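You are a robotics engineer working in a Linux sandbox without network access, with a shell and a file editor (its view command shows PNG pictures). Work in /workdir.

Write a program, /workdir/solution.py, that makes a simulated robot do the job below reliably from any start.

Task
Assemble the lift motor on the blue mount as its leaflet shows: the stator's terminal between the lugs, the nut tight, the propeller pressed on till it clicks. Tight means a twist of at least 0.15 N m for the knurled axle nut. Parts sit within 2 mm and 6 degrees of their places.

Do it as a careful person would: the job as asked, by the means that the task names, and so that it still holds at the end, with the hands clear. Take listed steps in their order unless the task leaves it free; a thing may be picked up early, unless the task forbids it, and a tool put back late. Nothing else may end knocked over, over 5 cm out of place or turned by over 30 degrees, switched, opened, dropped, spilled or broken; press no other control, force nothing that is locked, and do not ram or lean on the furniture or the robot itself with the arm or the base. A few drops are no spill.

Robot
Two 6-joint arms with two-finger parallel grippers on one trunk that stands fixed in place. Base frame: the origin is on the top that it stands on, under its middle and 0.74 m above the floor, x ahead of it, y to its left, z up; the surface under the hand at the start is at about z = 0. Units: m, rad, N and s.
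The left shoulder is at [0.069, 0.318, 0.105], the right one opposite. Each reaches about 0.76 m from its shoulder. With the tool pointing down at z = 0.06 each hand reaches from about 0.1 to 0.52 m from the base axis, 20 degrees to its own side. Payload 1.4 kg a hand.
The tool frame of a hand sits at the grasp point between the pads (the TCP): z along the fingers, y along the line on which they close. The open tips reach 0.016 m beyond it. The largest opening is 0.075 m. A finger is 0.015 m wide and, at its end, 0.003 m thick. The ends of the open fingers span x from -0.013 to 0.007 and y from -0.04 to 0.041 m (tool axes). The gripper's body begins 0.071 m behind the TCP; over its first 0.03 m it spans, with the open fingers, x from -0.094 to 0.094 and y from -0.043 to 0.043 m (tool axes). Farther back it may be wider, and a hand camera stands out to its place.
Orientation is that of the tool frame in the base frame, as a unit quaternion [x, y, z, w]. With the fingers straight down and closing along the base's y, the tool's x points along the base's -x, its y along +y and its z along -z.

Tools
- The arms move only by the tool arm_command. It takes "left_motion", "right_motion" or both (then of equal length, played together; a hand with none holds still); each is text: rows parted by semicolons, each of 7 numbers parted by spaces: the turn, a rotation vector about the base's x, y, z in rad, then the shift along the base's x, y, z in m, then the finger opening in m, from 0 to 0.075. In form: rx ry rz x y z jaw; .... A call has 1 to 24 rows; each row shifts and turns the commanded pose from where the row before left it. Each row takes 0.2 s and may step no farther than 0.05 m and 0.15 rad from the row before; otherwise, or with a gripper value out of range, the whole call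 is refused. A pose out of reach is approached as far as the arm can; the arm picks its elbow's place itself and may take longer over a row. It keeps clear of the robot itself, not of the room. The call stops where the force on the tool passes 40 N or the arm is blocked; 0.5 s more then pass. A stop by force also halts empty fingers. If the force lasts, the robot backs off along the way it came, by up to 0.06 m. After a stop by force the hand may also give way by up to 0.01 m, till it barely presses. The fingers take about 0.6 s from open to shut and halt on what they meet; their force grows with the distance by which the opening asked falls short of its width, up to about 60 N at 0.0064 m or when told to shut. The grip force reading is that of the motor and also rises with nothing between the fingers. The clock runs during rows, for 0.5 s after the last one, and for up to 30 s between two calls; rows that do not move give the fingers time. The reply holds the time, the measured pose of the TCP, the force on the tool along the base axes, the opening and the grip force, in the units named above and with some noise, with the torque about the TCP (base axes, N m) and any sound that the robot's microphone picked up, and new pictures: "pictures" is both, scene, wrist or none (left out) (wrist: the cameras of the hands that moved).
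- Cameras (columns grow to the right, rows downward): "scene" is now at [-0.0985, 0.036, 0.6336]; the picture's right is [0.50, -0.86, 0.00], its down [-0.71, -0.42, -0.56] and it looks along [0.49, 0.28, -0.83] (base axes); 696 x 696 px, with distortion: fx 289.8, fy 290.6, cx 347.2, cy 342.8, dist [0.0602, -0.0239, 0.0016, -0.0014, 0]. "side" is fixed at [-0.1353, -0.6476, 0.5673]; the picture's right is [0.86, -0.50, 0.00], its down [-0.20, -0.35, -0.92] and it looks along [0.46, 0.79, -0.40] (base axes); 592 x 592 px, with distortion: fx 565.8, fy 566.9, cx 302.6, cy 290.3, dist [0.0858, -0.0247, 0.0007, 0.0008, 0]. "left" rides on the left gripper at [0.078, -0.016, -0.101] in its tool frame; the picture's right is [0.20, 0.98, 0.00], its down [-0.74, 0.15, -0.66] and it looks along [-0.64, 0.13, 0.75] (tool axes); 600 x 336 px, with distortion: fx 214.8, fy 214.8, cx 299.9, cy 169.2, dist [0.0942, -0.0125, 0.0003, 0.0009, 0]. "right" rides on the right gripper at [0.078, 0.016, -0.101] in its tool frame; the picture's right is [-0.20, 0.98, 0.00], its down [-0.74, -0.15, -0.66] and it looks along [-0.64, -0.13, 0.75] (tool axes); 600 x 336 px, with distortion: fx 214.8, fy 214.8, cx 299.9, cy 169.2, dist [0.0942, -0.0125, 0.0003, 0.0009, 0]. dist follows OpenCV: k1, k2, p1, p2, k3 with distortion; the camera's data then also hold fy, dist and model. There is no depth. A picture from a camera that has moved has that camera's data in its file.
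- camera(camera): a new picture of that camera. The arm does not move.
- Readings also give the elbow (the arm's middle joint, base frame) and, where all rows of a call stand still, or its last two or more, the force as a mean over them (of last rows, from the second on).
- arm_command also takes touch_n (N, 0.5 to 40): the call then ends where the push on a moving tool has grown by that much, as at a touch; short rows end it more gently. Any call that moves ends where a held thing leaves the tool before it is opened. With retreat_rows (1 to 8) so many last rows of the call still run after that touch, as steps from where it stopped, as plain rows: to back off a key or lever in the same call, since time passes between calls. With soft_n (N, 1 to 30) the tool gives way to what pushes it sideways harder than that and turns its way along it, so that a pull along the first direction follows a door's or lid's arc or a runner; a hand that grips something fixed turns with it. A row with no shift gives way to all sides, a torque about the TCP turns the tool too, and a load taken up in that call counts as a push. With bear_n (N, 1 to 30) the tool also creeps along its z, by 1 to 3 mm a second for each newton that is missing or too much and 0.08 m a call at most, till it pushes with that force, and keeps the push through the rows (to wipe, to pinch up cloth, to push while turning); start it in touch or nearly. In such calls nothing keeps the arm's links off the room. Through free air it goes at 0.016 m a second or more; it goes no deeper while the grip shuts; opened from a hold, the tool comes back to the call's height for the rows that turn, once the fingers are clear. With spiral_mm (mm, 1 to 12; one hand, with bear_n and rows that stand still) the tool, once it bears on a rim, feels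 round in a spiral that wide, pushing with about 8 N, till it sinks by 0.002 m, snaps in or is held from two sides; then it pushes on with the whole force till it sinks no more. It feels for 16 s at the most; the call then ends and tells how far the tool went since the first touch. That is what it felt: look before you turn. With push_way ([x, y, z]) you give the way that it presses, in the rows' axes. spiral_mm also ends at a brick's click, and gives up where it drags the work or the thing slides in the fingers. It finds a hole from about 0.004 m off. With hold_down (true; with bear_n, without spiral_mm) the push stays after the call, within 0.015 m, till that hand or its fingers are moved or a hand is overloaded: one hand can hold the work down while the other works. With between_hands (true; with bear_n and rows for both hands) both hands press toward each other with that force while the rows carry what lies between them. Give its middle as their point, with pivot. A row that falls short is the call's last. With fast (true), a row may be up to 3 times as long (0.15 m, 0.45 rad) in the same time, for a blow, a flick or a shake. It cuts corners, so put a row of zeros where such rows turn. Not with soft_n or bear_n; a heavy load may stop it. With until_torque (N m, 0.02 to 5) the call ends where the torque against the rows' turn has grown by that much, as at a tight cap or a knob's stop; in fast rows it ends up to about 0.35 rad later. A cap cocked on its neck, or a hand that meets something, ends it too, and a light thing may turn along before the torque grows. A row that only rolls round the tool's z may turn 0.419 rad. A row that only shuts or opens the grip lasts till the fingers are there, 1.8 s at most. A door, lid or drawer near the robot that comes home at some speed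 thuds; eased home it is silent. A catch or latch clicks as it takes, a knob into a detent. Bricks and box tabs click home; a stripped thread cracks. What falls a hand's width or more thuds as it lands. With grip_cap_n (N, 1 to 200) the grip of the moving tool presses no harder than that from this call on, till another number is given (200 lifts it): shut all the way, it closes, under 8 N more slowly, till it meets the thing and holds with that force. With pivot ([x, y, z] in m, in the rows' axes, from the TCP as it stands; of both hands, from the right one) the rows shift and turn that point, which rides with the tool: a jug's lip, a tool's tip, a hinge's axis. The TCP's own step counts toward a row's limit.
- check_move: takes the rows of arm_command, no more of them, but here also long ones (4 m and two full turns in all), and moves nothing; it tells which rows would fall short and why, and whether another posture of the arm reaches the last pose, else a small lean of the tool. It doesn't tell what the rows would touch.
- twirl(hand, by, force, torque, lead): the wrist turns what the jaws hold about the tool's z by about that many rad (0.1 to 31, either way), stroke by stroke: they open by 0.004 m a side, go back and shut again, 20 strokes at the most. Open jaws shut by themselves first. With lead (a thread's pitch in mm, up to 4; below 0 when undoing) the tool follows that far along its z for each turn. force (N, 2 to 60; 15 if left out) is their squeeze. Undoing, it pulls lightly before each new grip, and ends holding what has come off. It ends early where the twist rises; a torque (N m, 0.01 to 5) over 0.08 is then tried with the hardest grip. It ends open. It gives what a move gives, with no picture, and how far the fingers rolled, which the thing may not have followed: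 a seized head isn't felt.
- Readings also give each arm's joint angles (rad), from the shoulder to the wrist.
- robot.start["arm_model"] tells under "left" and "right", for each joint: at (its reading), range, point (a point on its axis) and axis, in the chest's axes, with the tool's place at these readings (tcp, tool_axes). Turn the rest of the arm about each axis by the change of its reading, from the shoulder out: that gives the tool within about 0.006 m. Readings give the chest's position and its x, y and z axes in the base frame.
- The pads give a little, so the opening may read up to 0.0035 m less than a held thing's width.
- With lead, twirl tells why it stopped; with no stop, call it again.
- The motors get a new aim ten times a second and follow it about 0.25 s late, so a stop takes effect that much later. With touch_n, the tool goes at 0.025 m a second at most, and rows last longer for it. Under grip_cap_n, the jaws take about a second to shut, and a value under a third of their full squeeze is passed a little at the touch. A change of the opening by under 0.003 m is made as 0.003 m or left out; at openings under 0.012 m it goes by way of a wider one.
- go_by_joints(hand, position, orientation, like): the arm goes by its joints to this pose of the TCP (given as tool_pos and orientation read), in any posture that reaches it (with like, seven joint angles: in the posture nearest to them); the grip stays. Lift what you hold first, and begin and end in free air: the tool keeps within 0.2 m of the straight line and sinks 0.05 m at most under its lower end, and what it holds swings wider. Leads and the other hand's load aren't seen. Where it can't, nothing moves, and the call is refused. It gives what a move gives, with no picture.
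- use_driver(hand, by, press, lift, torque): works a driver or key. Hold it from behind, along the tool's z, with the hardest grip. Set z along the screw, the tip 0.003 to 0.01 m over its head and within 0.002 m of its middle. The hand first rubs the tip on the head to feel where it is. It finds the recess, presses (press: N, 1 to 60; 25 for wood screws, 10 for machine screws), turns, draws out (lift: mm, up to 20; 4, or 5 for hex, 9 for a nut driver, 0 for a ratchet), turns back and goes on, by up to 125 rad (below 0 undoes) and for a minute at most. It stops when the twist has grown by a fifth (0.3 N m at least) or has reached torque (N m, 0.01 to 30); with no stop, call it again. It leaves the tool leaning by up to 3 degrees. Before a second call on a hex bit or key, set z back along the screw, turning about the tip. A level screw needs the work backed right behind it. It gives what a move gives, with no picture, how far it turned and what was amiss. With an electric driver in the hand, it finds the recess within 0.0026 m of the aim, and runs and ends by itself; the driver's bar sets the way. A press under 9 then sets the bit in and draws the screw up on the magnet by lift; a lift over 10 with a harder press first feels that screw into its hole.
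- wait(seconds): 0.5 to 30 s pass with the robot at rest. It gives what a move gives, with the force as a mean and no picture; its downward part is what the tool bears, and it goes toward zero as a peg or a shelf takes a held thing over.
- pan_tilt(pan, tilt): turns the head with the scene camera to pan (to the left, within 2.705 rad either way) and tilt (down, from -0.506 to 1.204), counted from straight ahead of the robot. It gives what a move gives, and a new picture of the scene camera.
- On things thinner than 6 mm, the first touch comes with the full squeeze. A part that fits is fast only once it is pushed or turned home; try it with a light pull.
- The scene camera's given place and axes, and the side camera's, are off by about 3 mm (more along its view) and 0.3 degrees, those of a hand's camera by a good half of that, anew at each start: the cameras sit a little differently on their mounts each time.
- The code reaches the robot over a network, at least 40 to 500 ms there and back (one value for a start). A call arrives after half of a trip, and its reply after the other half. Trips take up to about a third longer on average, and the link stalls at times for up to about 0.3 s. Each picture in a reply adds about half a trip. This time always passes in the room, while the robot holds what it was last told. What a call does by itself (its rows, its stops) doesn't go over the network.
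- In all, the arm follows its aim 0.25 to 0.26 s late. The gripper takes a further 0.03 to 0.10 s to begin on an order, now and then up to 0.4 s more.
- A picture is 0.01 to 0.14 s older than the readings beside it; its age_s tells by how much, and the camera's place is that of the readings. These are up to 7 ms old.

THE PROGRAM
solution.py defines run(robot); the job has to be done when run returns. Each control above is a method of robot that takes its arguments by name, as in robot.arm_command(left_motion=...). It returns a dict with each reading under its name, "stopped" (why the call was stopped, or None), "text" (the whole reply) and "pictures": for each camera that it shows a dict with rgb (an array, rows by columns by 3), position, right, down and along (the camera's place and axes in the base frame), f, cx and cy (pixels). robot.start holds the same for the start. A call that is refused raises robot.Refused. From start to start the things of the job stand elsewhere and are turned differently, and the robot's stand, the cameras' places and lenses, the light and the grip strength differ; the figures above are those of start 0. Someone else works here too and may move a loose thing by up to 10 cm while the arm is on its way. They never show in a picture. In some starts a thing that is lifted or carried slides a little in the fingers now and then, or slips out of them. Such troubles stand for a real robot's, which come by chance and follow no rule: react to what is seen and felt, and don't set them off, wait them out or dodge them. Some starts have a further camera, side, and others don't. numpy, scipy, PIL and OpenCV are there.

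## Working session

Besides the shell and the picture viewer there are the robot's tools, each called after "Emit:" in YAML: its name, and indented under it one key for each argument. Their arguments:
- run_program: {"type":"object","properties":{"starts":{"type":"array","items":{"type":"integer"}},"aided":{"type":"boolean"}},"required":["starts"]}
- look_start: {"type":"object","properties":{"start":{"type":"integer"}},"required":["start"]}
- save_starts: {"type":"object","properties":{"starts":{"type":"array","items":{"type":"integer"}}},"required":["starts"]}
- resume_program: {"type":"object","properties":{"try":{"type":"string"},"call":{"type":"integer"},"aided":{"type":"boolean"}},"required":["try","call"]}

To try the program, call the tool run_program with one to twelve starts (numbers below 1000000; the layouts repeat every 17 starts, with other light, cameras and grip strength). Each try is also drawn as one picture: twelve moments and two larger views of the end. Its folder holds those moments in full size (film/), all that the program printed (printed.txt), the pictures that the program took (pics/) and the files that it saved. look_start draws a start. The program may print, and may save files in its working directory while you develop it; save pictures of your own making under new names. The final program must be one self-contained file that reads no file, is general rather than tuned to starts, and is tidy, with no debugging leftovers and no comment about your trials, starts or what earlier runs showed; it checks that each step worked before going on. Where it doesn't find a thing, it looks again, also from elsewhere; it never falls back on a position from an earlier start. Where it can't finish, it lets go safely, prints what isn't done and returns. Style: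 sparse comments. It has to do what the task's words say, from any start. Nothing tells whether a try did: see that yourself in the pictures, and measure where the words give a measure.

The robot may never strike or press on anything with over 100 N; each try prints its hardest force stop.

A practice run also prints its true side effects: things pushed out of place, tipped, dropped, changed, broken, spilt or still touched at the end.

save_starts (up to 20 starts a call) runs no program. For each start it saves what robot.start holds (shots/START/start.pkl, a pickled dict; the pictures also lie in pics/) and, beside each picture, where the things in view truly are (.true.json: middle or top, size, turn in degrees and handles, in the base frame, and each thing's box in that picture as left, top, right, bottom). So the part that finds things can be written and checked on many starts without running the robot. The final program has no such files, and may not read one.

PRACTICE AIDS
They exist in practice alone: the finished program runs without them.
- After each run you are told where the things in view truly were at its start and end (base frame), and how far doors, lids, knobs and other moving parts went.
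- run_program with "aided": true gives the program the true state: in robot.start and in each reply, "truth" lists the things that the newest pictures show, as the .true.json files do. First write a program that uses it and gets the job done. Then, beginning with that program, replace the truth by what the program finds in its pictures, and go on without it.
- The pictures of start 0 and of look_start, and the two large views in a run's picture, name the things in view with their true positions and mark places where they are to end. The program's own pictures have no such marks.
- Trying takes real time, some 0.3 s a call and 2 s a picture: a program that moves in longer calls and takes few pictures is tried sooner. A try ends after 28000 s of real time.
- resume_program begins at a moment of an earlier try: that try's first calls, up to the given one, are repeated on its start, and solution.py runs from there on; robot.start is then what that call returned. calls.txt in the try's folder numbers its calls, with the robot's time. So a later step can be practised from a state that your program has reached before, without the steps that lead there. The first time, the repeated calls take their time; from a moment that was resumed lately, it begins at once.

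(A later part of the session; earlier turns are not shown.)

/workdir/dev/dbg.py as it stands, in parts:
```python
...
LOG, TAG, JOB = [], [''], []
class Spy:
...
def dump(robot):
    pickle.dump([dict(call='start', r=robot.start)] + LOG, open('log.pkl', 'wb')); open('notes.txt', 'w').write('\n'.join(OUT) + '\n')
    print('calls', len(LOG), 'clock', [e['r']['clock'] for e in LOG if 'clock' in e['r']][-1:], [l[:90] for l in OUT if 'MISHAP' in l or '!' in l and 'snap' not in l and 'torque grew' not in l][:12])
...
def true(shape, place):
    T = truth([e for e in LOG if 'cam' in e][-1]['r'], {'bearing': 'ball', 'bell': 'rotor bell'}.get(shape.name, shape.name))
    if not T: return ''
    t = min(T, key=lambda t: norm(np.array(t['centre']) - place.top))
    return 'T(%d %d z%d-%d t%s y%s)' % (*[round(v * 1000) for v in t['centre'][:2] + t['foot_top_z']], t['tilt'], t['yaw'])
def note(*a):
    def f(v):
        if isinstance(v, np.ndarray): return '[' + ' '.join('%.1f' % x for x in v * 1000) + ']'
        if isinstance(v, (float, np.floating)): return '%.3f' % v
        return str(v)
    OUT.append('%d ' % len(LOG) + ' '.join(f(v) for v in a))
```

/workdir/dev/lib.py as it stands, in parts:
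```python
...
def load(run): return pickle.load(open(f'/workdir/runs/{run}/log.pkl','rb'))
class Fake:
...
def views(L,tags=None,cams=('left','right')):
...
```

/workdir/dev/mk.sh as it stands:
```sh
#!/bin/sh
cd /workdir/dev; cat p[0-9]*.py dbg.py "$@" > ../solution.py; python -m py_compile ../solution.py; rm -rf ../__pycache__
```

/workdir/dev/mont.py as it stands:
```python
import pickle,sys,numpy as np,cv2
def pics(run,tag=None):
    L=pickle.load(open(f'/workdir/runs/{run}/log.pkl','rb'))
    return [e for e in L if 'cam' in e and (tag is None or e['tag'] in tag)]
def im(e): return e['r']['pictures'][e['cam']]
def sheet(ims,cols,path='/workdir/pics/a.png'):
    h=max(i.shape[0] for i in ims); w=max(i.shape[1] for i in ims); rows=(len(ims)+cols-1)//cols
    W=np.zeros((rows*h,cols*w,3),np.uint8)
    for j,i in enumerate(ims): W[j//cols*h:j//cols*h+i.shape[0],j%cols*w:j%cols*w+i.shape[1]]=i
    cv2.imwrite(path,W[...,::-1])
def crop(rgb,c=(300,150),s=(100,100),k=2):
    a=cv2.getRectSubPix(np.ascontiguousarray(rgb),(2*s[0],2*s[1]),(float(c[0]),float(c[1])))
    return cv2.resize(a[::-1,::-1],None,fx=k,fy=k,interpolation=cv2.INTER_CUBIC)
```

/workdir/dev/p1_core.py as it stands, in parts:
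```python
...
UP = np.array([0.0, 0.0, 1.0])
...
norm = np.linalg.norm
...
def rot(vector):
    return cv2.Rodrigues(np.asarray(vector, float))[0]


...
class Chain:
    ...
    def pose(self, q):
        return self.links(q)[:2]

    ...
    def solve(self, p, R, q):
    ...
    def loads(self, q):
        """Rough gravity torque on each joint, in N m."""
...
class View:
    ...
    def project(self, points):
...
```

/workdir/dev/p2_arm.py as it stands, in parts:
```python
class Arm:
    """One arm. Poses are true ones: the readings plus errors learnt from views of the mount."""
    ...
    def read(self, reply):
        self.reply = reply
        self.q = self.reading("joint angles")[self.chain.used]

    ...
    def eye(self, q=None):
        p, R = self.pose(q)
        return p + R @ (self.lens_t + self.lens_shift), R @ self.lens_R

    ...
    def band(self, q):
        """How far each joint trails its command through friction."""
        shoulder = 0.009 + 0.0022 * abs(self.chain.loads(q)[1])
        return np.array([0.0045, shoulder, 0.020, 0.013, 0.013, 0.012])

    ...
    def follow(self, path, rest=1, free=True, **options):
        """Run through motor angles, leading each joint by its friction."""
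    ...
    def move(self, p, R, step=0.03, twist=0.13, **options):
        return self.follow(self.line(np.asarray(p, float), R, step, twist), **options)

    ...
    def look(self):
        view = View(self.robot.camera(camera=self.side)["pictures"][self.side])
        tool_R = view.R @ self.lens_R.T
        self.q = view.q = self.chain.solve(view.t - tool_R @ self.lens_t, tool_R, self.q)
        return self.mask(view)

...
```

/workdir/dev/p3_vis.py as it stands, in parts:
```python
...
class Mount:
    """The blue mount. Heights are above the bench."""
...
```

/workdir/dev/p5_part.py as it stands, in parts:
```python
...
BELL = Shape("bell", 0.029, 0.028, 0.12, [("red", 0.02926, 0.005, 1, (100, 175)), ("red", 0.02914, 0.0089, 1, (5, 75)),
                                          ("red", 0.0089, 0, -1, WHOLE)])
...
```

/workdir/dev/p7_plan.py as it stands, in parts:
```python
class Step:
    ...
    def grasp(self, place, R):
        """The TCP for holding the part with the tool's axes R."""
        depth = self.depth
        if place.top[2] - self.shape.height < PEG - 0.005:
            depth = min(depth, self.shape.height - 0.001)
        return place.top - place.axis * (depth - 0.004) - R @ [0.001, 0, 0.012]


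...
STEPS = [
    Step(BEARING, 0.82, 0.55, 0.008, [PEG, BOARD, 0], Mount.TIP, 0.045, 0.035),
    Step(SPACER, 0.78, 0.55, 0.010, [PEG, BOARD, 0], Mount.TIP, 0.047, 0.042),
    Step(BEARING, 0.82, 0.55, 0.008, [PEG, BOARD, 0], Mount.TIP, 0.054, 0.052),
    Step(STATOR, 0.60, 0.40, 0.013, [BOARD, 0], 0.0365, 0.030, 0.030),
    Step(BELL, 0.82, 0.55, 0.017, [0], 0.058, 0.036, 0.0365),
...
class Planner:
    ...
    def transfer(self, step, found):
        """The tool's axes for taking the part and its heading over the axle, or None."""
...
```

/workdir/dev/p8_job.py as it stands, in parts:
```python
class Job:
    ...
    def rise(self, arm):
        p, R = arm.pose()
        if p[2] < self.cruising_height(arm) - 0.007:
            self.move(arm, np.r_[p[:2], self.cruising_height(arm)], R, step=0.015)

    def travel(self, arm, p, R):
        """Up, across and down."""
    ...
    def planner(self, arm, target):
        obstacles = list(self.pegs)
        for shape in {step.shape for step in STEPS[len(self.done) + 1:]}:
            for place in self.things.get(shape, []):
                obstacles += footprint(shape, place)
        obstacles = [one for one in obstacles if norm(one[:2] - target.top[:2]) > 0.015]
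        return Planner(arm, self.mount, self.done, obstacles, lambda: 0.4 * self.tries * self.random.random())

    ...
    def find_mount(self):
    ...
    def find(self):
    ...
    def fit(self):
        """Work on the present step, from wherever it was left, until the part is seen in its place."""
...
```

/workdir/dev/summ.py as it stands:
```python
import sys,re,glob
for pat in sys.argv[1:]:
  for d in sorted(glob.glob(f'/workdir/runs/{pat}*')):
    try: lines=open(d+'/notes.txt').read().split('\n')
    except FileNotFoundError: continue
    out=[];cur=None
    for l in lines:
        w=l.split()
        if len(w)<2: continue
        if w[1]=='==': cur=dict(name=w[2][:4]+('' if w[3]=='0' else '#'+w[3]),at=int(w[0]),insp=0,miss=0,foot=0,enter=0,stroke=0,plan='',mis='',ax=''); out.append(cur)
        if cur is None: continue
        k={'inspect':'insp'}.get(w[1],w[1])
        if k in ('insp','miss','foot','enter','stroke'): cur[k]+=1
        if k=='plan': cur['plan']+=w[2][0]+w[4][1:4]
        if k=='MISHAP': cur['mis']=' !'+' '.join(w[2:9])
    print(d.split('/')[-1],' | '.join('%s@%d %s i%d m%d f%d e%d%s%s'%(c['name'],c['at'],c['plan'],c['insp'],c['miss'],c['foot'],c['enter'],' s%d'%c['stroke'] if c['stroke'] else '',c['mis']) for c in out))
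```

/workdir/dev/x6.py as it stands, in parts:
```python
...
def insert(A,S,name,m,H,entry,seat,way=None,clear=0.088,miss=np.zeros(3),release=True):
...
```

```bash
cd /workdir; cat dev/p6_spot.py dev/lib.py; cat dev/e8.py
```

```text
CELL = 0.002
BENCH = np.stack(np.meshgrid(np.arange(-0.04, 0.66, CELL), np.arange(-0.52, 0.76, CELL), indexing="ij"), -1)
# For each part: the height at which it is sought, radii in mm, and the features' levels at those radii.
LOOKS = {
    "bearing": (0.024, [0, 7, 10, 14], {"red": [0.15, 0.35, 0.2, 0], "yellow": [0, 0.02, 0.02, 0]}),
    "spacer": (0.024, [0, 7, 11], {"red": [0.1, 0.07, 0], "yellow": [0.25, 0.2, 0]}),
    "stator": (0.028, [0, 15, 19, 23, 30], {"red": [-0.06, -0.14, 0, 0.17, 0], "yellow": [0.03, 0.14, 0.17, 0.16, 0]}),
    "bell": (0.023, [0, 8, 23, 34], {"red": [0.65, 0.95, 0.95, 0], "yellow": [-0.06, -0.11, -0.11, 0]}),
    "nut": (0.026, [0, 2, 4, 7, 12], {"pit": [0.8, 0.62, 0.15, -0.15, 0], "red": [0] * 5, "yellow": [0] * 5}),
}


def overhead(view, height):
    """Colour features on a level plane, as if seen from above. Bare bench and board read zero."""
    if height not in view.cache:
        uv = view.project(np.dstack([BENCH, np.full(BENCH.shape[:2], height)]))
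        shown = view.shows(uv).astype(np.float32)
        tint(view, "light")
        r, g, b = np.moveaxis(cv2.remap(view.cache["rgb"], uv.astype(np.float32), None, cv2.INTER_LINEAR), 2, 0)
        level = (r + g + b) / 3
        coarse = np.clip(np.where(shown, level, 1) * 100, 0, 255).astype(np.uint8)[::2, ::2]
        ground = cv2.resize(cv2.medianBlur(coarse, 25), level.shape[::-1]) / np.float32(100) + 0.1
        logs = np.log(level + 0.15)
        features = {"red": (r - g) / (level + 0.2), "yellow": (g - b) / (level + 0.2),
                    "dark": np.clip(1.6 - 2 * (level + 0.1) / ground, 0, 0.7), "pit": blur(logs, 2) - logs}
        view.cache[height] = {name: image * shown for name, image in features.items()}
    return view.cache[height]


def match(features, template, window, floor=0.15):
    """How much each place looks like the template, from 0 to 1."""
    def spread(image, kernel):
        return cv2.filter2D(image, -1, kernel.astype(np.float32), borderType=cv2.BORDER_CONSTANT)

    power = sum((image ** 2).sum() for image in template.values())
    product = sum(spread(features[name], image) for name, image in template.items())
    energy = np.maximum(spread(sum(features[name] ** 2 for name in template), window), 0)
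    return product / np.sqrt((energy + floor * power) * power)


def patch(radius):
    """Forward and leftward distances on a square of cells."""
    n = int(radius / CELL)
    return np.mgrid[-n:n + 1, -n:n + 1] * CELL


def peaks(score, least, count=4):
    rows, columns = np.nonzero((score > least) & (score == cv2.dilate(score, np.ones((13, 13)))))
    return sorted(zip(score[rows, columns], rows, columns), reverse=True)[:count]


def spot_round(view, shape, allowed):
    radii = np.hypot(*patch(shape.radius + 0.014))
    height, marks, levels = LOOKS[shape.name]
    template = {name: np.interp(radii * 1000, marks, level) for name, level in levels.items()}
    score = match(overhead(view, height), template, radii < shape.radius + 0.014) * allowed
    return [(s, Place(np.r_[BENCH[i, j], height])) for s, i, j in peaks(score, 0.4)]


def spot_propeller(view, allowed):
    dark = {"dark": cv2.resize(overhead(view, 0.012)["dark"], None, fx=0.5, fy=0.5, interpolation=cv2.INTER_AREA)}
    x, y = patch(0.08) * 2
    angles, scores = np.radians(np.arange(0, 180, 5)), []
    for angle in angles:
        along, across = np.abs(x * np.cos(angle) + y * np.sin(angle)), np.abs(y * np.cos(angle) - x * np.sin(angle))
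        width = np.interp(along, [0, 0.012, 0.022, 0.05, 0.08, 0.14], [0.02, 0.018, 0.009, 0.016, 0.014, 0.004])
        body = 0.6 * np.clip((width - across) / 0.006 + 0.5, 0, 1) * (along < 0.14)
        scores.append(match(dark, {"dark": body}, (across < 0.036) & (along < 0.16)))
    score = np.max(scores, 0) * allowed[::2, ::2]
    best = angles[np.argmax(scores, 0)]
    return [(s, Place(np.r_[BENCH[2 * i, 2 * j] + CELL / 2, 0.04], UP, flat(best[i, j])))
            for s, i, j in peaks(score, 0.4)]


def spot(view, shape, allowed):
    """Places that look like the part, best first, each with its score."""
    found = spot_propeller(view, allowed) if shape is PROPELLER else spot_round(view, shape, allowed)
    if shape in (BEARING, SPACER):
        # The stator's windings and terminal have their colours.
        stators = [place.top for score, place in spot_round(view, STATOR, allowed) if score > 0.6]
        found = [(score - 0.15 * any(norm(place.top - top) < 0.048 for top in stators), place)
                 for score, place in found]
    return sorted(found, key=lambda pair: -pair[0])


def spot_mount(view, allowed):
    """The best match of the blue plate, as (score, mount)."""
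    features = overhead(view, 0.005)
    blue = {"blue": np.clip(-features["red"] - features["yellow"], 0, 0.8) * (features["red"] < 0)}
    x, y = patch(0.09)
    best = (0, None)
    for yaw in np.radians(np.arange(-44, 46, 2)):
        reach = np.maximum(np.abs(x * np.cos(yaw) + y * np.sin(yaw)), np.abs(y * np.cos(yaw) - x * np.sin(yaw)))
        plate = np.clip((Mount.HALF - reach) / CELL + 0.5, 0, 1) * (np.hypot(x, y) > 0.04)
        score = match(blue, {"blue": 0.8 * plate}, (reach < 0.065) & (np.hypot(x, y) > 0.04)) * allowed
        if score.max() > best[0]:
            best = (score.max(), Mount(BENCH.reshape(-1, 2)[score.argmax()], yaw))
    return best
import pickle,sys,time
exec(''.join(open('/workdir/dev/'+f).read() for f in sorted(__import__('os').listdir('/workdir/dev')) if f.startswith('p') and f[1].isdigit()))
from mont import sheet,crop
np.set_printoptions(precision=3, suppress=True, linewidth=190)
def load(run): return pickle.load(open(f'/workdir/runs/{run}/log.pkl','rb'))
class Fake:
    def __init__(s,start): s.start=start
def views(L,tags=None,cams=('left','right')):
    arms={s:Arm(Fake(L[0]['r']),s) for s in ('left','right')}; out=[]
    for i,e in enumerate(L):
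        if 'left_joint angles' in e['r']:
            for a in arms.values(): a.read(e['r'])
        if e.get('cam') in cams and (tags is None or any(e['tag'].startswith(t) for t in tags)):
            v=View(e['r']['pictures'][e['cam']]); v.side=e['cam']; v.tag=e['tag']; v.i=i; v.e=e
            if v.side in arms:
                A=arms[v.side]; tR=v.R@A.lens_R.T; v.q=A.chain.solve(v.t-tR@A.lens_t,tR,A.q); v.gap=A.gap; v.A=A; cal=e.get('cal')
            if v.side in arms:
                if cal: A.errors,A.lens_shift=cal
                A.mask(v)
            out.append(v)
    return arms,out
def draw(v,pts,c=None,s=(90,90),k=2,cols=((255,255,0),(255,0,255),(0,255,0),(255,128,0))):
    c=np.array((300,120) if c is None else c,float); I=np.ascontiguousarray(crop(v.rgb,c,s,k))
    for P,col in zip(pts,cols):
        for u in np.reshape(P,(-1,2)):
            w=(c-u+np.array(s))*k-0.5
            if np.abs(w).max()<5000: cv2.circle(I,(int(w[0]*16),int(w[1]*16)),10,col,-1,cv2.LINE_AA,4)
    return I


def revive(robot, run, call):
    L = pickle.load(open(f'/workdir/runs/{run}/log.pkl', 'rb'))
    now = robot.start; robot.start = L[0]['r']
    job = Job(robot); JOB[:] = [job]
    for arm in job.arms:
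        arm.read(now); arm.command = arm.q; arm.jaw = arm.gap
        for e in L[:call + 1]:
            if e.get('cam') == arm.side: arm.errors, arm.lens_shift = e['cal']; arm.sightings = [None]
    job.mount = Mount(*L[call]['mount']); job.done = STEPS[:L[call]['done']]
    return job
def run(robot):
  robot = Spy(robot)
  try:
    job = revive(robot, '011_start0', 256); arm = job.left
    nut = Place(job.mount.centre + UP * 0.079)
    nut = job.straddle(nut, attitude(arm.outward(nut.top), 0))[0]
    def yaw():
        arm.look(); return true(NUT, nut)
    def roll(a, n=1, **o):
        arm.read(robot.arm_command(left_motion='; '.join([f'0 0 {-a} 0 0 0 {arm.jaw}'] * n + [f'0 0 0 0 0 0 {arm.jaw}'] * 3), **o))
        print('%.2f' % a, 'q6 %.3f' % arm.q[5], 'mz', arm.reading('moment'), arm.reply['stopped'], yaw())
    print('free')
    for a in (0.05, 0.05, -0.05, -0.05, -0.05): roll(a)
    arm.command = arm.q; arm.grip(0); print('grip', arm.gap, arm.reading('grip_force'), yaw())
    for a in [0.012] * 7: roll(a)
    for a in [-0.02] * 10: roll(a)
    roll(0.03, 14, until_torque=0.25)
    roll(0.0)
    roll(0.03, 14, until_torque=0.25)
  finally: dump(robot)
```

```bash
cd /workdir; python dev/summ.py 015; cut -c1-170 runs/015_start1/notes.txt | awk 'NR<=150'
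```

```text
015_start1 bear@19 r.25 i1 m3 f5 e3 | spac@50 r.25 i1 m4 f10 e7 | bear@97 r.25 i1 m4 f9 e3 | stat@139 r.15 i1 m2 f5 e2 | bell@166 r.25 i1 m4 f11 e3 | nut@213 r.25 i1 m4 f11 e16 !it doesn't go onto the axle | nut#1@265  i0 m28 f9 e5 s19 | prop@440 l.15 i1 m3 f8 e2
015_start2 bear@10 l.03 i1 m3 f10 e6 | spac@53 l.03 i1 m2 f6 e2 | bear@83 l.03 i1 m2 f4 e2 | stat@109 l.03 i3 m3 f6 e2 | bell@145 l.03 i1 m2 f4 e2 | nut@171 l.03 i1 m25 f4 e1 s19 | prop@330 l.03 i1 m2 f5 e2
1 mount 0.844 [368.0 46.0 0.0] 0.000
10 cal left [149, 162, 118, 101] [23.6 -31.3 17.8 -54.2 2.4 79.4 1.6 -0.3 1.4 -4.8 3.1 -0.5] [-0.9 -0.8 1.8]
19 cal right [143, 139, 149, 141] [-19.6 -14.1 39.3 2.4 -25.9 -2.0 -0.8 0.9 2.6 4.6 1.1 -0.2] [3.0 0.9 0.9]
19 == bearing 0
22 inspect 0.833 0.962 [287.8 -109.2 20.0] None T(292 -103 z18-25 t0 y69.0)
22 plan right 1.000 0.250 0.000 0.000
25 measure 1.000 [288.5 -107.3 17.8] [0.4 0.3] None T(292 -103 z18-25 t0 y69.0)
25  miss [3.0 2.0 1.4]
27 measure 0.981 [288.4 -107.6 18.0] [0.3 0.5] None T(292 -103 z18-25 t0 y69.0)
27  miss [-0.0 1.4 1.6]
29 measure 1.000 [288.4 -107.8 18.2] [0.1 0.5] None T(292 -103 z18-25 t0 y69.0)
29  miss [-0.2 -0.5 0.6]
30 grip 0.021
31  held 0.957 [0.7 -0.7 9.3] [-243.3 4.6] 1.000 [0.3 -0.8 9.9]
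35  held 1.000 [0.8 -0.7 9.4] [-243.6 4.8] 1.000 [0.5 -0.8 9.8]
35  foot 134 [-2.8 0.3 85.3] [7.4 4.6] T(363 50 z86-93 t1 y78.0)
37  held 1.000 [0.7 -0.7 9.4] [-243.0 5.1] 1.000 [0.6 -0.7 9.6]
37  foot 121 [-2.6 -0.2 73.0] [2.8 4.1] T(363 49 z74-81 t1 y78.0)
39  held 1.000 [0.7 -0.7 9.4] [-243.0 4.3] 1.000 [0.6 -0.7 9.5]
39  foot 120 [0.9 1.4 77.0] [-18.3 -8.4] T(367 50 z78-85 t1 y78.0)
41  held 1.000 [0.7 -0.7 9.4] [-242.0 5.7] 1.000 [0.3 -0.8 10.0]
41  foot 116 [0.3 -0.1 76.9] [-17.6 -1.9] T(366 49 z78-85 t1 y78.0)
42  enter [-0.3 0.4 67.7] [-2.6 -3.1 0.8]
43  enter [-0.1 0.2 67.6] [-3.8 -5.3 1.1]
44  enter [0.6 1.0 57.2] [-3.3 -4.7 -1.3]
45  held 0.872 [0.7 -0.7 9.4] [-239.6 6.4] 0.851 [0.5 -0.8 9.7]
45  foot 109 [1.1 0.7 57.7] [2.9 23.5] T(367 50 z58-66 t2 y78.0)
46  lower [1.8 0.4 45.0] [2.9 4.7 1.4]
50 axle 1.000 [0.0 -0.0 42.5] None T(367 50 z35-42 t0 y78.0)
50 axle 1.000 [0.0 -0.1 42.6] None T(367 50 z35-42 t0 y78.0)
50 axle 0.154 [-0.0 0.0 58.4] None T(367 50 z35-42 t0 y78.0)
50 == spacer 0
53 inspect 0.842 0.885 [212.0 -140.2 23.3] None T(216 -134 z18-28 t0 y69.0)
53 plan right 1.000 0.250 0.000 0.000
56 measure 0.962 [213.0 -138.8 20.6] [-0.2 -0.0] None T(216 -134 z18-28 t0 y69.0)
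56  miss [4.3 4.3 -3.6]
58 measure 1.000 [213.5 -138.2 20.3] [-0.1 0.1] None T(216 -134 z18-28 t0 y69.0)
58  miss [-0.1 -1.5 -1.6]
60 measure 0.885 [213.2 -138.6 21.0] [0.1 -0.1] None T(216 -134 z18-28 t0 y69.0)
60  miss [3.2 3.4 3.1]
62 measure 0.808 [213.2 -137.5 21.0] [0.0 -0.0] None T(216 -134 z18-28 t0 y69.0)
62  miss [-0.0 0.0 -0.9]
63 grip 0.012
64  held 0.750 [0.7 -0.7 8.0] [-271.8 -5.1] 0.750 [0.5 -0.7 8.4]
68  held 0.750 [0.5 -0.7 8.0] [-271.7 -4.9] 0.917 [0.9 -0.7 7.5]
68  foot 127 [-0.7 -0.1 84.2] [6.0 7.7] T(363 47 z87-97 t1 y71.0)
70  held 0.750 [0.4 -0.7 8.0] [-271.5 -4.9] 0.750 [0.6 -0.7 7.7]
70  foot 110 [-3.5 -1.3 73.2] [9.0 0.6] T(360 45 z76-86 t1 y72.0)
72  held 0.917 [0.6 -0.7 8.0] [-271.6 -4.7] 0.917 [0.8 -0.7 8.0]
72  foot 109 [1.0 0.8 80.1] [-20.4 -15.8] T(365 47 z83-93 t1 y72.0)
74  held 0.833 [0.6 -0.7 8.0] [-271.4 -4.7] 0.833 [1.0 -0.7 7.7]
74  foot 112 [-0.1 0.4 76.5] [-9.8 -10.9] T(364 47 z79-89 t0 y72.0)
75  enter [-0.3 0.2 66.6] [-2.0 -3.1 1.5]
76  enter [0.8 -0.0 66.7] [-1.7 -1.9 3.9]
77  enter [0.8 -0.0 66.7] [-2.5 -3.1 3.3]
78  enter [0.2 0.7 66.6] [-3.9 -5.5 2.1]
79  held 0.667 [0.5 -0.7 8.0] [-271.3 -4.6] 0.583 [0.6 -0.7 7.7]
79  foot 113 [-0.5 0.1 66.6] [5.7 8.1] T(363 47 z69-80 t1 y72.0)
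81  held 0.750 [3.3 -0.1 4.2] [-271.3 -4.7] 0.750 [3.2 -0.1 4.1]
81  foot 114 [-5.2 -4.1 76.2] [-6.8 -4.0] T(361 45 z76-86 t0 y72.0)
83  held 0.750 [3.2 -0.1 4.2] [-271.3 -4.6] 0.750 [3.3 -0.1 4.0]
83  foot 114 [-2.4 -0.4 72.9] [1.4 2.3] T(364 49 z73-83 t1 y71.0)
85  held 0.833 [3.3 -0.1 4.2] [-271.4 -4.6] 0.833 [3.3 -0.1 4.4]
85  foot 113 [-0.6 -1.2 74.1] [-10.3 5.7] T(366 48 z74-85 t1 y71.0)
87  held 0.750 [3.3 -0.1 4.2] [-271.4 -4.6] 0.750 [3.3 -0.1 4.2]
87  foot 110 [0.6 0.3 76.0] [-18.2 -5.5] T(367 49 z76-86 t1 y71.0)
88  enter [1.7 0.5 65.6] [-2.2 -2.9 -0.8]
89  enter [1.0 1.0 64.8] [-1.7 -2.8 -0.4]
90  enter [0.4 0.9 59.9] [-1.9 -2.4 0.2]
91  held 0.833 [3.2 -0.1 4.2] [-271.4 -4.4] 0.750 [3.4 -0.1 4.1]
91  foot 107 [0.4 0.5 60.6] [5.3 18.9] T(367 50 z60-71 t2 y71.0)
92  lower [1.0 0.8 49.1] [3.6 5.4 0.8]
93  lower [1.5 0.3 46.1] [3.6 4.1 1.6]
97 axle 0.700 [0.0 -0.0 52.8] None T(367 50 z42-52 t0 y71.0)
97 axle 0.190 [-0.0 0.0 57.8] None T(367 50 z42-52 t0 y71.0)
97 axle 0.200 [0.0 -0.0 68.7] None T(367 50 z42-52 t0 y71.0)
97 == bearing 0
100 inspect 0.816 1.000 [232.3 -88.2 20.7] None T(236 -82 z18-25 t0 y69.0)
100 plan right 1.000 0.250 0.000 0.000
103 measure 1.000 [232.5 -86.8 18.2] [-0.1 0.2] None T(236 -82 z18-25 t0 y69.0)
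103  miss [1.8 0.0 1.1]
105 measure 1.000 [234.7 -87.0 17.7] [-0.3 -0.2] None T(236 -82 z18-25 t0 y69.0)
105  miss [2.1 0.8 0.1]
107 measure 1.000 [233.5 -87.2 19.0] [-0.6 -0.8] None T(236 -82 z18-25 t0 y69.0)
107  miss [-1.8 -0.8 1.0]
109 measure 1.000 [232.4 -86.8 19.0] [-1.0 -1.0] None T(236 -82 z18-25 t0 y69.0)
109  miss [-0.0 0.0 1.4]
110 grip 0.020
111  held 0.935 [-0.2 -0.6 8.7] [-246.6 -3.6] 0.957 [-0.4 -0.6 8.9]
115  held 0.935 [-0.2 -0.5 8.7] [-245.5 -0.0] 0.979 [-0.3 -0.6 8.9]
115  foot 128 [-4.1 -0.2 84.4] [1.2 8.3] T(362 49 z84-92 t2 y67.0)
117  held 0.936 [-0.2 -0.5 8.7] [-245.8 1.8] 0.979 [-0.5 -0.6 9.1]
117  foot 127 [2.1 1.7 85.9] [-29.9 6.4] T(368 51 z86-94 t2 y67.0)
119  held 1.000 [-0.2 -0.5 8.7] [-246.4 3.8] 1.000 [-0.4 -0.6 9.1]
119  foot 118 [-3.7 0.2 72.8] [7.4 5.7] T(363 50 z73-81 t2 y67.0)
121  held 0.957 [-0.2 -0.6 8.7] [-244.6 5.1] 0.979 [-0.4 -0.6 8.9]
121  foot 117 [1.4 2.0 79.0] [-24.5 -7.0] T(367 51 z79-87 t2 y67.0)
123  held 1.000 [-0.1 -0.6 8.7] [-246.1 7.7] 1.000 [-0.2 -0.6 8.9]
123  foot 114 [-1.4 -3.0 69.9] [-1.8 30.7] T(365 46 z70-78 t3 y67.0)
125  held 0.957 [-0.2 -0.6 8.7] [-244.8 9.5] 0.979 [-0.3 -0.6 8.8]
125  foot 121 [2.9 1.8 81.7] [-13.1 -14.7] T(369 51 z82-89 t1 y67.0)
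127  held 0.979 [-0.2 -0.5 8.8] [-246.2 11.6] 0.957 [-0.5 -0.6 9.2]
127  foot 118 [-0.8 -3.3 73.1] [6.6 13.6] T(365 46 z73-81 t2 y67.0)
129  held 0.915 [-0.2 -0.6 8.8] [-246.2 12.1] 0.979 [-0.4 -0.6 9.0]
129  foot 118 [-0.3 0.6 75.7] [1.4 -7.7] T(366 50 z76-83 t1 y67.0)
130  enter [1.2 0.8 66.3] [-3.2 -3.7 -0.9]
131  enter [1.3 0.9 65.0] [-2.5 -1.6 1.2]
132  enter [1.7 0.0 61.0] [-1.7 -1.2 -0.4]
133  held 1.000 [-0.2 -0.5 8.8] [-247.1 13.0] 1.000 [-0.4 -0.6 9.0]
133  foot 110 [0.4 0.7 61.1] [18.9 15.3] T(367 50 z61-69 t2 y67.0)
134  lower [0.9 1.9 57.4] [4.7 4.6 1.1]
135  lower [1.1 0.8 50.2] [0.3 0.5 4.6]
139 axle 0.947 [0.1 -0.1 59.0] None T(367 50 z52-59 t0 y68.0)
139 axle 0.974 [0.0 -0.1 59.3] None T(367 50 z52-59 t0 y68.0)
139 axle 0.075 [-0.0 -0.0 74.0] None T(367 50 z52-59 t0 y68.0)
139 == stator 0
142 inspect 0.661 0.991 [282.4 -189.4 23.4] [-935.6 353.1 1.1] T(281 -182 z8-30 t0 y-111.0)
142 plan right 0.628 0.150 0.225 0.204
145 measure 0.858 [282.3 -188.4 23.5] [0.5 1.6] [-937.5 348.0 -0.1] T(281 -182 z8-30 t0 y-111.0)
145  miss [0.9 1.5 0.9]
147 measure 0.811 [281.6 -187.7 24.0] [1.5 2.0] [-936.8 350.0 0.7] T(281 -182 z8-30 t0 y-111.0)
147  miss [0.3 -0.1 1.7]
148 grip 0.049
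149  held 0.696 [-0.8 -0.4 1.6] [-152.3 3.0] 0.706 [-1.0 -0.4 1.8]
153  held 0.627 [-1.0 -0.4 1.7] [-156.0 -0.2] 0.650 [-1.1 -0.4 1.9]
153  foot 114 [-0.3 0.6 84.6] [-21.5 -15.2] T(358 50 z83-107 t1 y-90.0)
155  held 0.853 [-0.9 -0.4 1.8] [-154.6 0.4] 0.816 [-1.1 -0.4 2.0]
155  foot 107 [-2.2 -1.3 38.2] [7.6 3.1] T(357 48 z37-60 t1 y-90.0)
157  held 0.874 [-1.0 -0.4 1.9] [-159.3 -0.4] 0.885 [-1.1 -0.4 2.0]
157  foot 105 [1.9 1.8 44.7] [-15.3 -15.6] T(361 51 z43-67 t1 y-90.0)
159  held 0.804 [-1.1 -0.4 1.9] [-159.6 -3.0] 0.777 [-1.2 -0.5 2.1]
159  foot 106 [0.7 0.9 43.6] [-8.2 -13.5] T(359 50 z43-66 t1 y-90.0)
160  enter [0.0 0.3 35.1] [-2.0 -1.1 -0.3]
161  enter [0.2 0.5 30.6] [-4.7 -4.6 -0.5]
162  held 0.699 [-0.9 -0.4 1.8] [-148.2 -0.7] 0.750 [-1.2 -0.4 2.1]
162  foot 104 [-0.4 -0.1 30.3] [0.1 -5.7] T(358 50 z30-52 t0 y-90.0)
166 axle 0.878 [-0.3 0.0 51.6] [-1000.0 -1.3 -3.3] T(358 50 z30-52 t0 y-90.0)
166 axle 0.879 [-0.3 -0.0 51.7] [-1000.0 -0.9 -3.0] T(358 50 z30-52 t0 y-90.0)
166 axle 0.066 [0.0 -0.0 69.9] [-960.9 -277.0 -0.1] T(358 50 z30-52 t0 y-90.0)
166 == bell 0
171 inspect 0.907 1.000 [435.2 -73.9 21.1] None T(434 -67 z0-28 t0 y-126.0)
171 plan right 1.538 0.250 0.400 0.000
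174 measure 0.969 [432.9 -71.5 22.9] [4.5 10.3] None T(434 -67 z0-28 t0 y-126.0)
174  miss [0.9 5.0 7.2]
176 measure 0.938 [432.2 -69.4 24.0] [3.6 5.4] None T(434 -67 z0-28 t0 y-126.0)
176  miss [-3.0 -0.8 -5.6]
178 measure 0.812 [431.5 -69.5 23.6] [2.7 6.7] None T(434 -67 z0-28 t0 y-126.0)
178  miss [2.0 4.1 3.9]
180 measure 0.875 [431.3 -69.4 23.9] [6.8 5.5] None T(434 -67 z0-28 t0 y-126.0)
180  miss [-0.1 -0.8 0.4]
```

```bash
cd /workdir; grep -n "== nut" runs/015_start1/notes.txt; awk '/== nut 0/{f=1} f' runs/015_start1/notes.txt | cut -c1-150 | head -24; for r in 010_start0 011_start0 014_start0 014_start1 015_start2; do echo $r; awk '/== spacer 0/{f=1} /grip/{f=0} f' runs/$r/notes.txt | grep measure | cut -c1-110;  awk '/== nut 0/{f=1} /grip/{f=0} f' runs/$r/notes.txt | grep measure | cut -c1-110; done
```

```text
182:213 == nut 0
234:265 == nut 1
213 == nut 0
218 inspect 0.742 0.471 [354.5 -205.4 24.5] None T(363 -202 z8-27 t0 y-50.0)
218 plan right 1.000 0.250 0.000 0.000
220 measure 0.429 [351.0 -205.7 25.6] [0.7 0.5] None T(363 -202 z8-27 t0 y-50.0)
220  miss [-5.0 1.3 0.3]
222 measure 0.557 [351.1 -206.4 25.4] [1.7 0.6] None T(363 -202 z8-27 t0 y-50.0)
222  miss [0.1 0.7 0.4]
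224 measure 0.486 [350.4 -205.9 24.6] [1.2 0.6] None T(363 -202 z8-27 t0 y-50.0)
224  miss [-1.3 2.5 1.3]
226 measure 0.557 [349.3 -205.7 25.5] [1.9 0.9] None T(363 -202 z8-27 t0 y-50.0)
226  miss [0.5 -0.4 1.0]
227 grip 0.023
228  held 0.377 [-1.9 0.0 6.2] [-243.6 13.2] 0.509 [-1.7 0.4 5.6]
232  held 0.396 [-2.4 0.6 6.2] [-245.4 13.1] 0.547 [-3.3 0.6 7.4]
232  foot 62 [-1.6 1.9 83.4] [11.4 2.9] T(371 57 z76-97 t2 y-20.0)
234  held 0.528 [-2.7 0.8 6.3] [-250.0 11.2] 0.558 [-4.4 0.6 8.5]
234  foot 71 [-3.9 -1.7 75.5] [8.8 6.4] T(369 53 z69-89 t2 y-20.0)
236  held 0.491 [-2.8 0.9 6.4] [-252.3 9.4] 0.519 [-4.1 0.7 8.0]
236  foot 63 [1.5 -0.1 75.8] [-8.8 4.0] T(374 54 z69-90 t3 y-20.0)
238  held 0.509 [-2.8 0.9 6.4] [-254.8 8.3] 0.615 [-3.6 0.7 7.6]
238  foot 64 [0.5 0.7 75.8] [-2.9 2.5] T(373 55 z69-90 t3 y-20.0)
239  enter [0.8 1.1 74.9] [-1.0 -0.8 4.8]
240  enter [0.4 1.4 74.0] [-4.4 -4.4 3.9]
241  enter [0.0 1.7 73.5] [-4.3 -4.6 4.7]
010_start0
43 measure 0.786 [218.6 127.5 26.4] [0.1 0.1] None T(218 126 z18-28 t0 y98.0)
45 measure 0.786 [218.3 128.0 27.1] [-0.0 -0.1] None T(218 126 z18-28 t0 y98.0)
011_start0
44 measure 1.000 [218.2 128.2 26.4] [0.0 0.0] None T(218 126 z18-28 t0 y98.0)
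46 measure 1.000 [218.8 129.2 27.1] [0.2 0.3] None T(218 126 z18-28 t0 y98.0)
48 measure 0.885 [218.1 128.5 26.9] [0.0 0.0] None T(218 126 z18-28 t0 y98.0)
203 measure 0.671 [394.7 112.5 25.2] [0.1 -0.2] None T(397 115 z8-27 t0 y98.0)
205 measure 0.743 [395.1 112.8 26.4] [-0.4 -0.7] None T(397 115 z8-27 t0 y98.0)
207 measure 0.771 [394.8 112.7 25.5] [-0.2 -0.7] None T(397 115 z8-27 t0 y98.0)
209 measure 0.643 [395.0 112.8 25.2] [-0.0 -0.7] None T(397 115 z8-27 t0 y98.0)
211 measure 0.571 [395.4 114.1 26.3] [-0.1 -0.5] None T(397 115 z8-27 t0 y98.0)
014_start0
46 measure 1.000 [218.5 126.3 25.7] [0.2 0.1] None T(218 126 z18-28 t0 y98.0)
48 measure 1.000 [217.9 127.6 27.9] [0.1 0.2] None T(218 126 z18-28 t0 y98.0)
50 measure 0.923 [217.8 127.2 26.1] [0.2 0.3] None T(218 126 z18-28 t0 y98.0)
52 measure 1.000 [218.0 128.1 28.0] [-0.0 0.0] None T(218 126 z18-28 t0 y98.0)
180 measure 0.700 [395.6 112.7 25.3] [-0.3 0.5] None T(397 115 z8-27 t0 y98.0)
182 measure 0.757 [394.9 111.7 25.9] [-0.5 -0.1] None T(397 115 z8-27 t0 y98.0)
184 measure 0.671 [395.2 112.5 25.4] [0.2 -0.6] None T(397 115 z8-27 t0 y98.0)
186 measure 0.700 [395.1 111.9 26.6] [-0.0 -0.9] None T(397 115 z8-27 t0 y98.0)
014_start1
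   ! 44 arm_command ['stopped in row 8 (right hand): the force on the tool passed its limit at 45 N (the readi
44 MISHAP the right arm was stopped: stopped in row 8 (right hand): the force on the tool passed its limit at 
52 measure 0.885 [214.2 -136.9 19.2] [-0.2 -0.2] None T(216 -134 z18-28 t0 y69.0)
54 measure 1.000 [216.2 -135.3 17.0] [0.2 -0.1] None T(216 -134 z18-28 t0 y69.0)
56 measure 0.962 [216.5 -135.3 17.8] [-0.2 0.0] None T(216 -134 z18-28 t0 y69.0)
58 measure 0.962 [216.5 -135.8 18.2] [-0.1 0.2] None T(216 -134 z18-28 t0 y69.0)
219 measure 0.543 [354.7 -201.9 22.3] [0.5 0.9] None T(363 -202 z8-27 t0 y-50.0)
221 measure 0.529 [352.1 -202.5 24.9] [1.6 0.2] None T(363 -202 z8-27 t0 y-50.0)
223 measure 0.571 [353.3 -202.6 22.3] [1.1 1.1] None T(363 -202 z8-27 t0 y-50.0)
225 measure 0.557 [353.4 -202.0 23.2] [1.5 0.5] None T(363 -202 z8-27 t0 y-50.0)
015_start2
59 measure 1.000 [180.0 159.8 27.4] [0.2 -0.1] None T(181 156 z18-28 t0 y62.0)
61 measure 0.885 [180.1 159.8 28.1] [-0.0 -0.0] None T(181 156 z18-28 t0 y62.0)
177 measure 0.714 [346.6 86.9 27.0] [-0.7 1.2] None T(351 89 z8-27 t0 y-148.0)
179 measure 0.757 [346.7 86.1 27.1] [-0.1 -0.1] None T(351 89 z8-27 t0 y-148.0)
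181 measure 0.629 [346.9 86.6 27.0] [-0.2 -0.3] None T(351 89 z8-27 t0 y-148.0)
```

```bash
cd /workdir/dev; cat mont.py; cat > /tmp/n1.py <<'E'
import sys; sys.path.insert(0,'/workdir/dev')
from lib import *
ims=[]
for run,idx in (('015_start1',[220,226,228,238]),('015_start2',[177,181]),('014_start0',[180,186])):
    L=load(run); arms,V=views(L)
    for v in V:
        if v.i in idx:
            st=L[v.i+1]['state']; ls=st['last_seen']
            uv=v.project(ls[0]-UP*0.007)
            print(run,v.i,uv,ls[0])
            ims.append(np.ascontiguousarray(crop(v.rgb,uv,(42,42),4)))
sheet(ims,4)
E
python /tmp/n1.py
```

```text
import pickle,sys,numpy as np,cv2
def pics(run,tag=None):
    L=pickle.load(open(f'/workdir/runs/{run}/log.pkl','rb'))
    return [e for e in L if 'cam' in e and (tag is None or e['tag'] in tag)]
def im(e): return e['r']['pictures'][e['cam']]
def sheet(ims,cols,path='/workdir/pics/a.png'):
    h=max(i.shape[0] for i in ims); w=max(i.shape[1] for i in ims); rows=(len(ims)+cols-1)//cols
    W=np.zeros((rows*h,cols*w,3),np.uint8)
    for j,i in enumerate(ims): W[j//cols*h:j//cols*h+i.shape[0],j%cols*w:j%cols*w+i.shape[1]]=i
    cv2.imwrite(path,W[...,::-1])
def crop(rgb,c=(300,150),s=(100,100),k=2):
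    a=cv2.getRectSubPix(np.ascontiguousarray(rgb),(2*s[0],2*s[1]),(float(c[0]),float(c[1])))
    return cv2.resize(a[::-1,::-1],None,fx=k,fy=k,interpolation=cv2.INTER_CUBIC)
015_start1 220 [301.11  120.272] [ 0.35  -0.206  0.027]
015_start1 226 [299.067 150.402] [ 0.348 -0.206  0.027]
015_start1 228 [299.067 151.972] [ 0.348 -0.206  0.027]
015_start1 238 [-1121.471  -966.141] [ 0.348 -0.206  0.027]
015_start2 177 [295.583 132.772] [0.347 0.087 0.027]
015_start2 181 [295.82  143.723] [0.347 0.087 0.027]
014_start0 180 [296.046 135.787] [0.395 0.114 0.027]
014_start0 186 [297.099 146.068] [0.395 0.112 0.027]
```

View /workdir/pics/a.png

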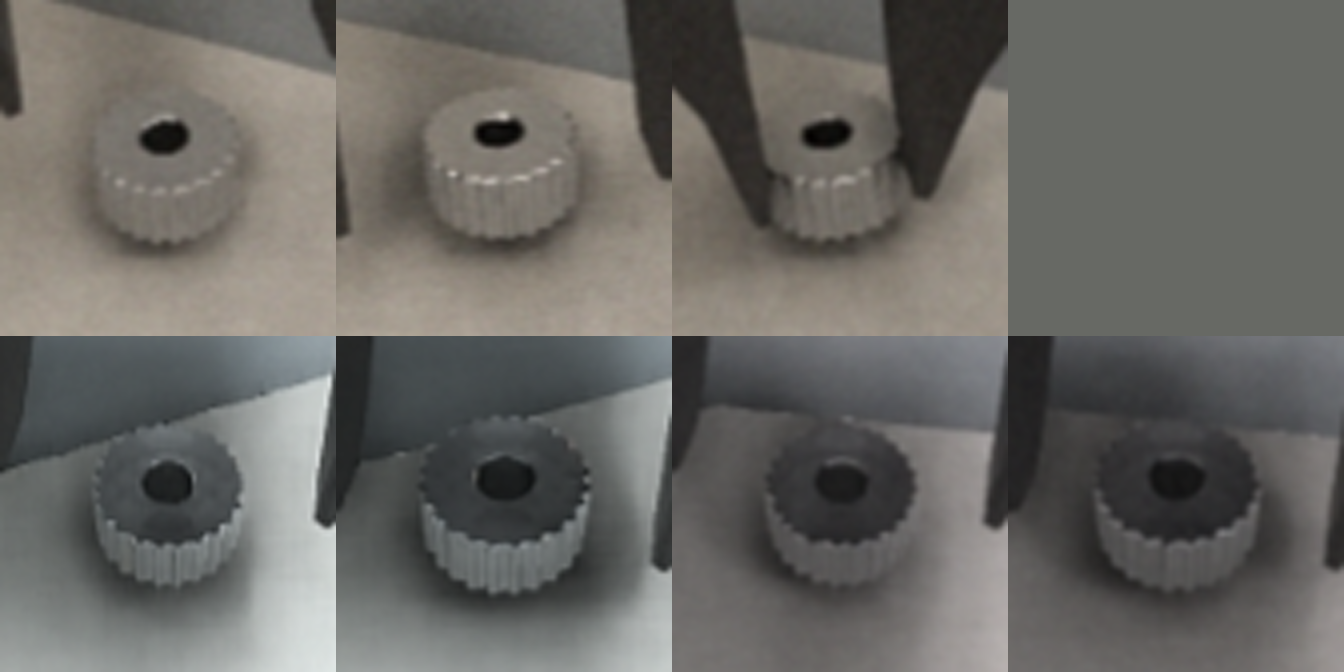

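```bash
cd /workdir/dev; cat > /tmp/f1.py <<'E'
import sys; sys.path.insert(0,'/workdir/dev')
from lib import *
for run in sys.argv[1:]:
    L=load(run); arms={s:Arm(Fake(L[0]['r']),s) for s in ('left','right')}
    print(run, sum('cmd' in e for e in L))
    rows={s:[] for s in arms}; cmd={s:arms[s].q for s in arms}
    for i,e in enumerate(L):
        if e['call']!='arm_command': continue
        s='left' if 'left_motion' in e['kw'] else 'right'; A=arms[s]; q0=A.q.copy()
        p,R=A.chain.pose(cmd[s]); c=cmd[s]; cs=[c]
        for row in e['kw'][s+'_motion'].split(';'):
            v=np.array(row.split(),float); p=p+v[3:6]; R=rot(v[:3])@R; c=A.chain.solve(p,R,c); cs.append(c)
        for a in arms.values(): a.read(e['r'])
        cmd[s]=A.q if e['r']['stopped'] else c
        if e['r']['stopped'] or any(k in e['tag'] for k in ('enter','press','grip','relax','tighten')): continue
        cs=np.array(cs); d=np.diff(cs,axis=0)
        sign=np.array([np.sign(d[np.abs(d[:,j])>1e-3,j][-1]) if (np.abs(d[:,j])>1e-3).any() else 0 for j in range(6)])
        ok=(sign*(A.q-q0)>0.004)
        rows[s].append((c-A.q,sign*ok,A.band(A.q),A.chain.loads(A.q)[1],'nudge' in e['tag']))
    for s in arms:
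        if len(rows[s])<15: continue
        D,S,B,W,N=[np.array(x) for x in zip(*rows[s])]
        print(' ',s,'  '.join('j%d %+.0f±%.0f/%+.0f±%.0f (%.0f)'%(j+1,1e3*np.median(D[S[:,j]>0,j]),1e3*np.std(D[S[:,j]>0,j]),1e3*np.median(D[S[:,j]<0,j]),1e3*np.std(D[S[:,j]<0,j]),1e3*B[:,j].mean()) for j in range(6)))
        for sg in (1,-1):
            m=S[:,1]==sg; o=np.argsort(np.abs(W[m]))
            print('    ',sg,' '.join('%.1f:%.0f%s'%(abs(w),1e3*d,'n' if n else '') for w,d,n in list(zip(W[m][o],D[m,1][o],N[m][o]))[::max(1,m.sum()//22)]))
E
python /tmp/f1.py 015_start1 015_start2 014_start0 2>&1 | grep -v Warn
```

```text
015_start1 319
  left j1 +4±3/-5±1 (5)  j2 +19±6/-21±5 (24)  j3 +12±5/-20±8 (20)  j4 +10±6/-15±6 (13)  j5 +11±4/-10±3 (13)  j6 +2±15/-35±17 (12)
     1 5.1:13 5.2:12 5.3:12 7.6:29 7.7:19 7.7:22 8.2:24
     -1 4.6:-12 5.1:-20n 5.1:-13 5.1:-16 5.2:-24 7.1:-26 7.5:-22 7.5:-23n 7.6:-20 7.6:-28n
  right j1 +3±3/-3±4 (4)  j2 +14±8/-23±7 (24)  j3 +16±6/-18±13 (20)  j4 +12±8/-14±6 (13)  j5 +9±3/-10±3 (13)  j6 +10±4/-12±4 (12)
     1 2.5:9 2.6:9 2.7:9 3.8:8 3.9:7 3.9:8 4.0:9 4.5:16 4.6:14 4.7:12 5.3:10 7.8:12 8.0:24 8.3:15 8.4:25n 8.4:22 8.5:30 8.5:14 8.5:31 8.5:28 8.5:19 8.6:12 8.6:13 8.6:15n 8.6:23 8.6:13 8.6:22 8.6:12 8.7:20 8.8:34 9.0:-3
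     -1 2.3:-13 2.5:-13 2.9:-15 3.6:-19 3.7:-19 3.8:-24 4.2:-14 4.4:-16 4.5:-15 4.5:-20 4.6:-21 4.9:-17 8.0:-31 8.3:-23n 8.4:-31 8.5:-31n 8.5:-32 8.5:-33 8.5:-35n 8.5:-28 8.5:-27 8.6:-30 8.8:-23
015_start2 251
  left j1 +7±3/-4±3 (4)  j2 +15±4/-18±6 (18)  j3 +14±4/-18±4 (20)  j4 +9±4/-10±4 (13)  j5 +12±4/-10±3 (13)  j6 +12±12/-8±7 (12)
     1 2.3:10 2.4:10 2.8:16 2.9:17 2.9:16 3.8:3 4.0:9 4.1:12 4.2:11 4.2:13 4.2:15 4.4:10 4.5:18 4.5:17 4.6:10 4.6:16 4.6:17n 4.6:16 4.6:12 4.6:13 4.7:16 4.7:16 4.8:11 4.8:19 4.9:23 5.0:13 5.0:14 6.4:17 7.0:20 7.0:14 7.1:20
     -1 1.6:-6 1.6:-6 2.0:-9 2.2:-9 2.3:-10 2.8:-14 2.9:-21 3.3:-15 3.7:-23n 3.7:-23 3.7:-21n 3.8:-15 3.8:-17 3.9:-14n 3.9:-20 4.0:-19 4.1:-9 4.1:-20 4.1:-18 4.2:-25 4.3:-14 4.3:-21 4.4:-11 4.5:-16 4.5:-23 4.5:-17 4.5:-16 4.5:-16n 4.5:-18 4.6:-23 4.6:-15 4.6:-22 4.6:-19 4.6:-21 4.6:-12 4.6:-19 4.7:-20 4.7:-24 4.8:-14 4.8:-13 4.9:-18 7.0:-28n 7.1:-31
014_start0 0
  left j1 +2±5/-6±4 (4)  j2 +15±5/-16±6 (19)  j3 +10±8/-22±7 (20)  j4 +15±6/-11±6 (13)  j5 +9±2/-10±3 (13)  j6 +8±7/-7±7 (12)
     1 1.7:17 1.8:16 1.9:22 2.8:13 2.9:13 3.0:7 3.9:22 3.9:18 4.0:18 4.0:18 4.0:15 4.1:10 4.1:9n 4.1:19 4.5:15 4.5:22 4.5:21 4.5:17 4.6:8 4.6:8 4.6:13 4.8:11 4.9:18 4.9:3 5.7:17 6.7:15 6.7:16 6.7:30 6.7:13n 6.8:12 7.2:23 7.3:14
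     -1 1.1:-2 1.8:-4 2.0:-9 2.8:-13 3.1:-14 3.5:-16 3.8:-13 3.9:-9n 3.9:-16 4.0:-15 4.0:-20 4.1:-15 4.4:-15 4.4:-21n 4.4:-18 4.4:-13 4.4:-15 4.4:-13n 4.5:-18 4.5:-31 4.5:-11 4.7:-24 4.8:-14 4.8:-13n 6.7:-17n 7.2:-24 7.2:-26n
```

```bash
cd /workdir/dev; cat > e9.py <<'E'


def crossing(eyes, points):
    across = [np.eye(3) - np.outer(p - e, p - e) / norm(p - e) ** 2 for e, p in zip(eyes, points)]
    return np.linalg.solve(sum(across), sum(A @ e for A, e in zip(across, eyes)))
def run(robot):
  robot = Spy(robot)
  try:
    job = Job(robot); JOB[:] = [job]
    job.find_mount()
    for k in (0, 1, 3, 5, 4):
        job.done = STEPS[:k]; real = job.done
        Job.stack_top = Mount.TIP; Job.hide_stack = lambda s, v: v
        step = job.step; shape = step.shape; job.last_seen = None
        note('==', shape.name, 0)
        try:
            found = job.find(); arm = job.arm
            v1 = arm.look(); a = shape.fit(v1, found, [0.01, 0.01, 0.006], 0.12 if shape is BELL else 0.01, 4)[0]
            for roll in (0.9, -0.9):
                q = v1.q.copy(); q[5] += roll
                arm.follow(np.linspace(arm.q, q, 14)[1:], rest=2)
                v2 = arm.look(); b, share = shape.fit(v2, a, [0.01, 0.01, 0.006], 0.12 if shape is BELL else 0.01, 12)
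                note('tri', roll, share, a.top, b.top, crossing([v1.t, v2.t], [a.top, b.top]), true(shape, a))
            job.done = []
            R, h = job.planner(arm, found).transfer(step, found)
            job.done = real
            arm.jaw, lift = step.opening, step.depth + 0.012
            job.travel(arm, step.grasp(found, R) + found.axis * lift, R)
            c = shape.fit(arm.look(), found, [0.01, 0.01, 0.008], 0.12 if shape is BELL else 0.01, 18)[0]
            job.move(arm, step.grasp(c, R) + UP * 0.006, R, step=0.01, rest=2)
            d = shape.fit(arm.look(), c, [0.01, 0.01, 0.008], 0.12 if shape is BELL else 0.01, 8)[0]
            note('near', c.top, d.top)
            job.rise(arm)
        except Mishap as m: note('MISHAP', m)
  finally: dump(robot)
E
./mk.sh e9.py
```

```text
(no output)
```

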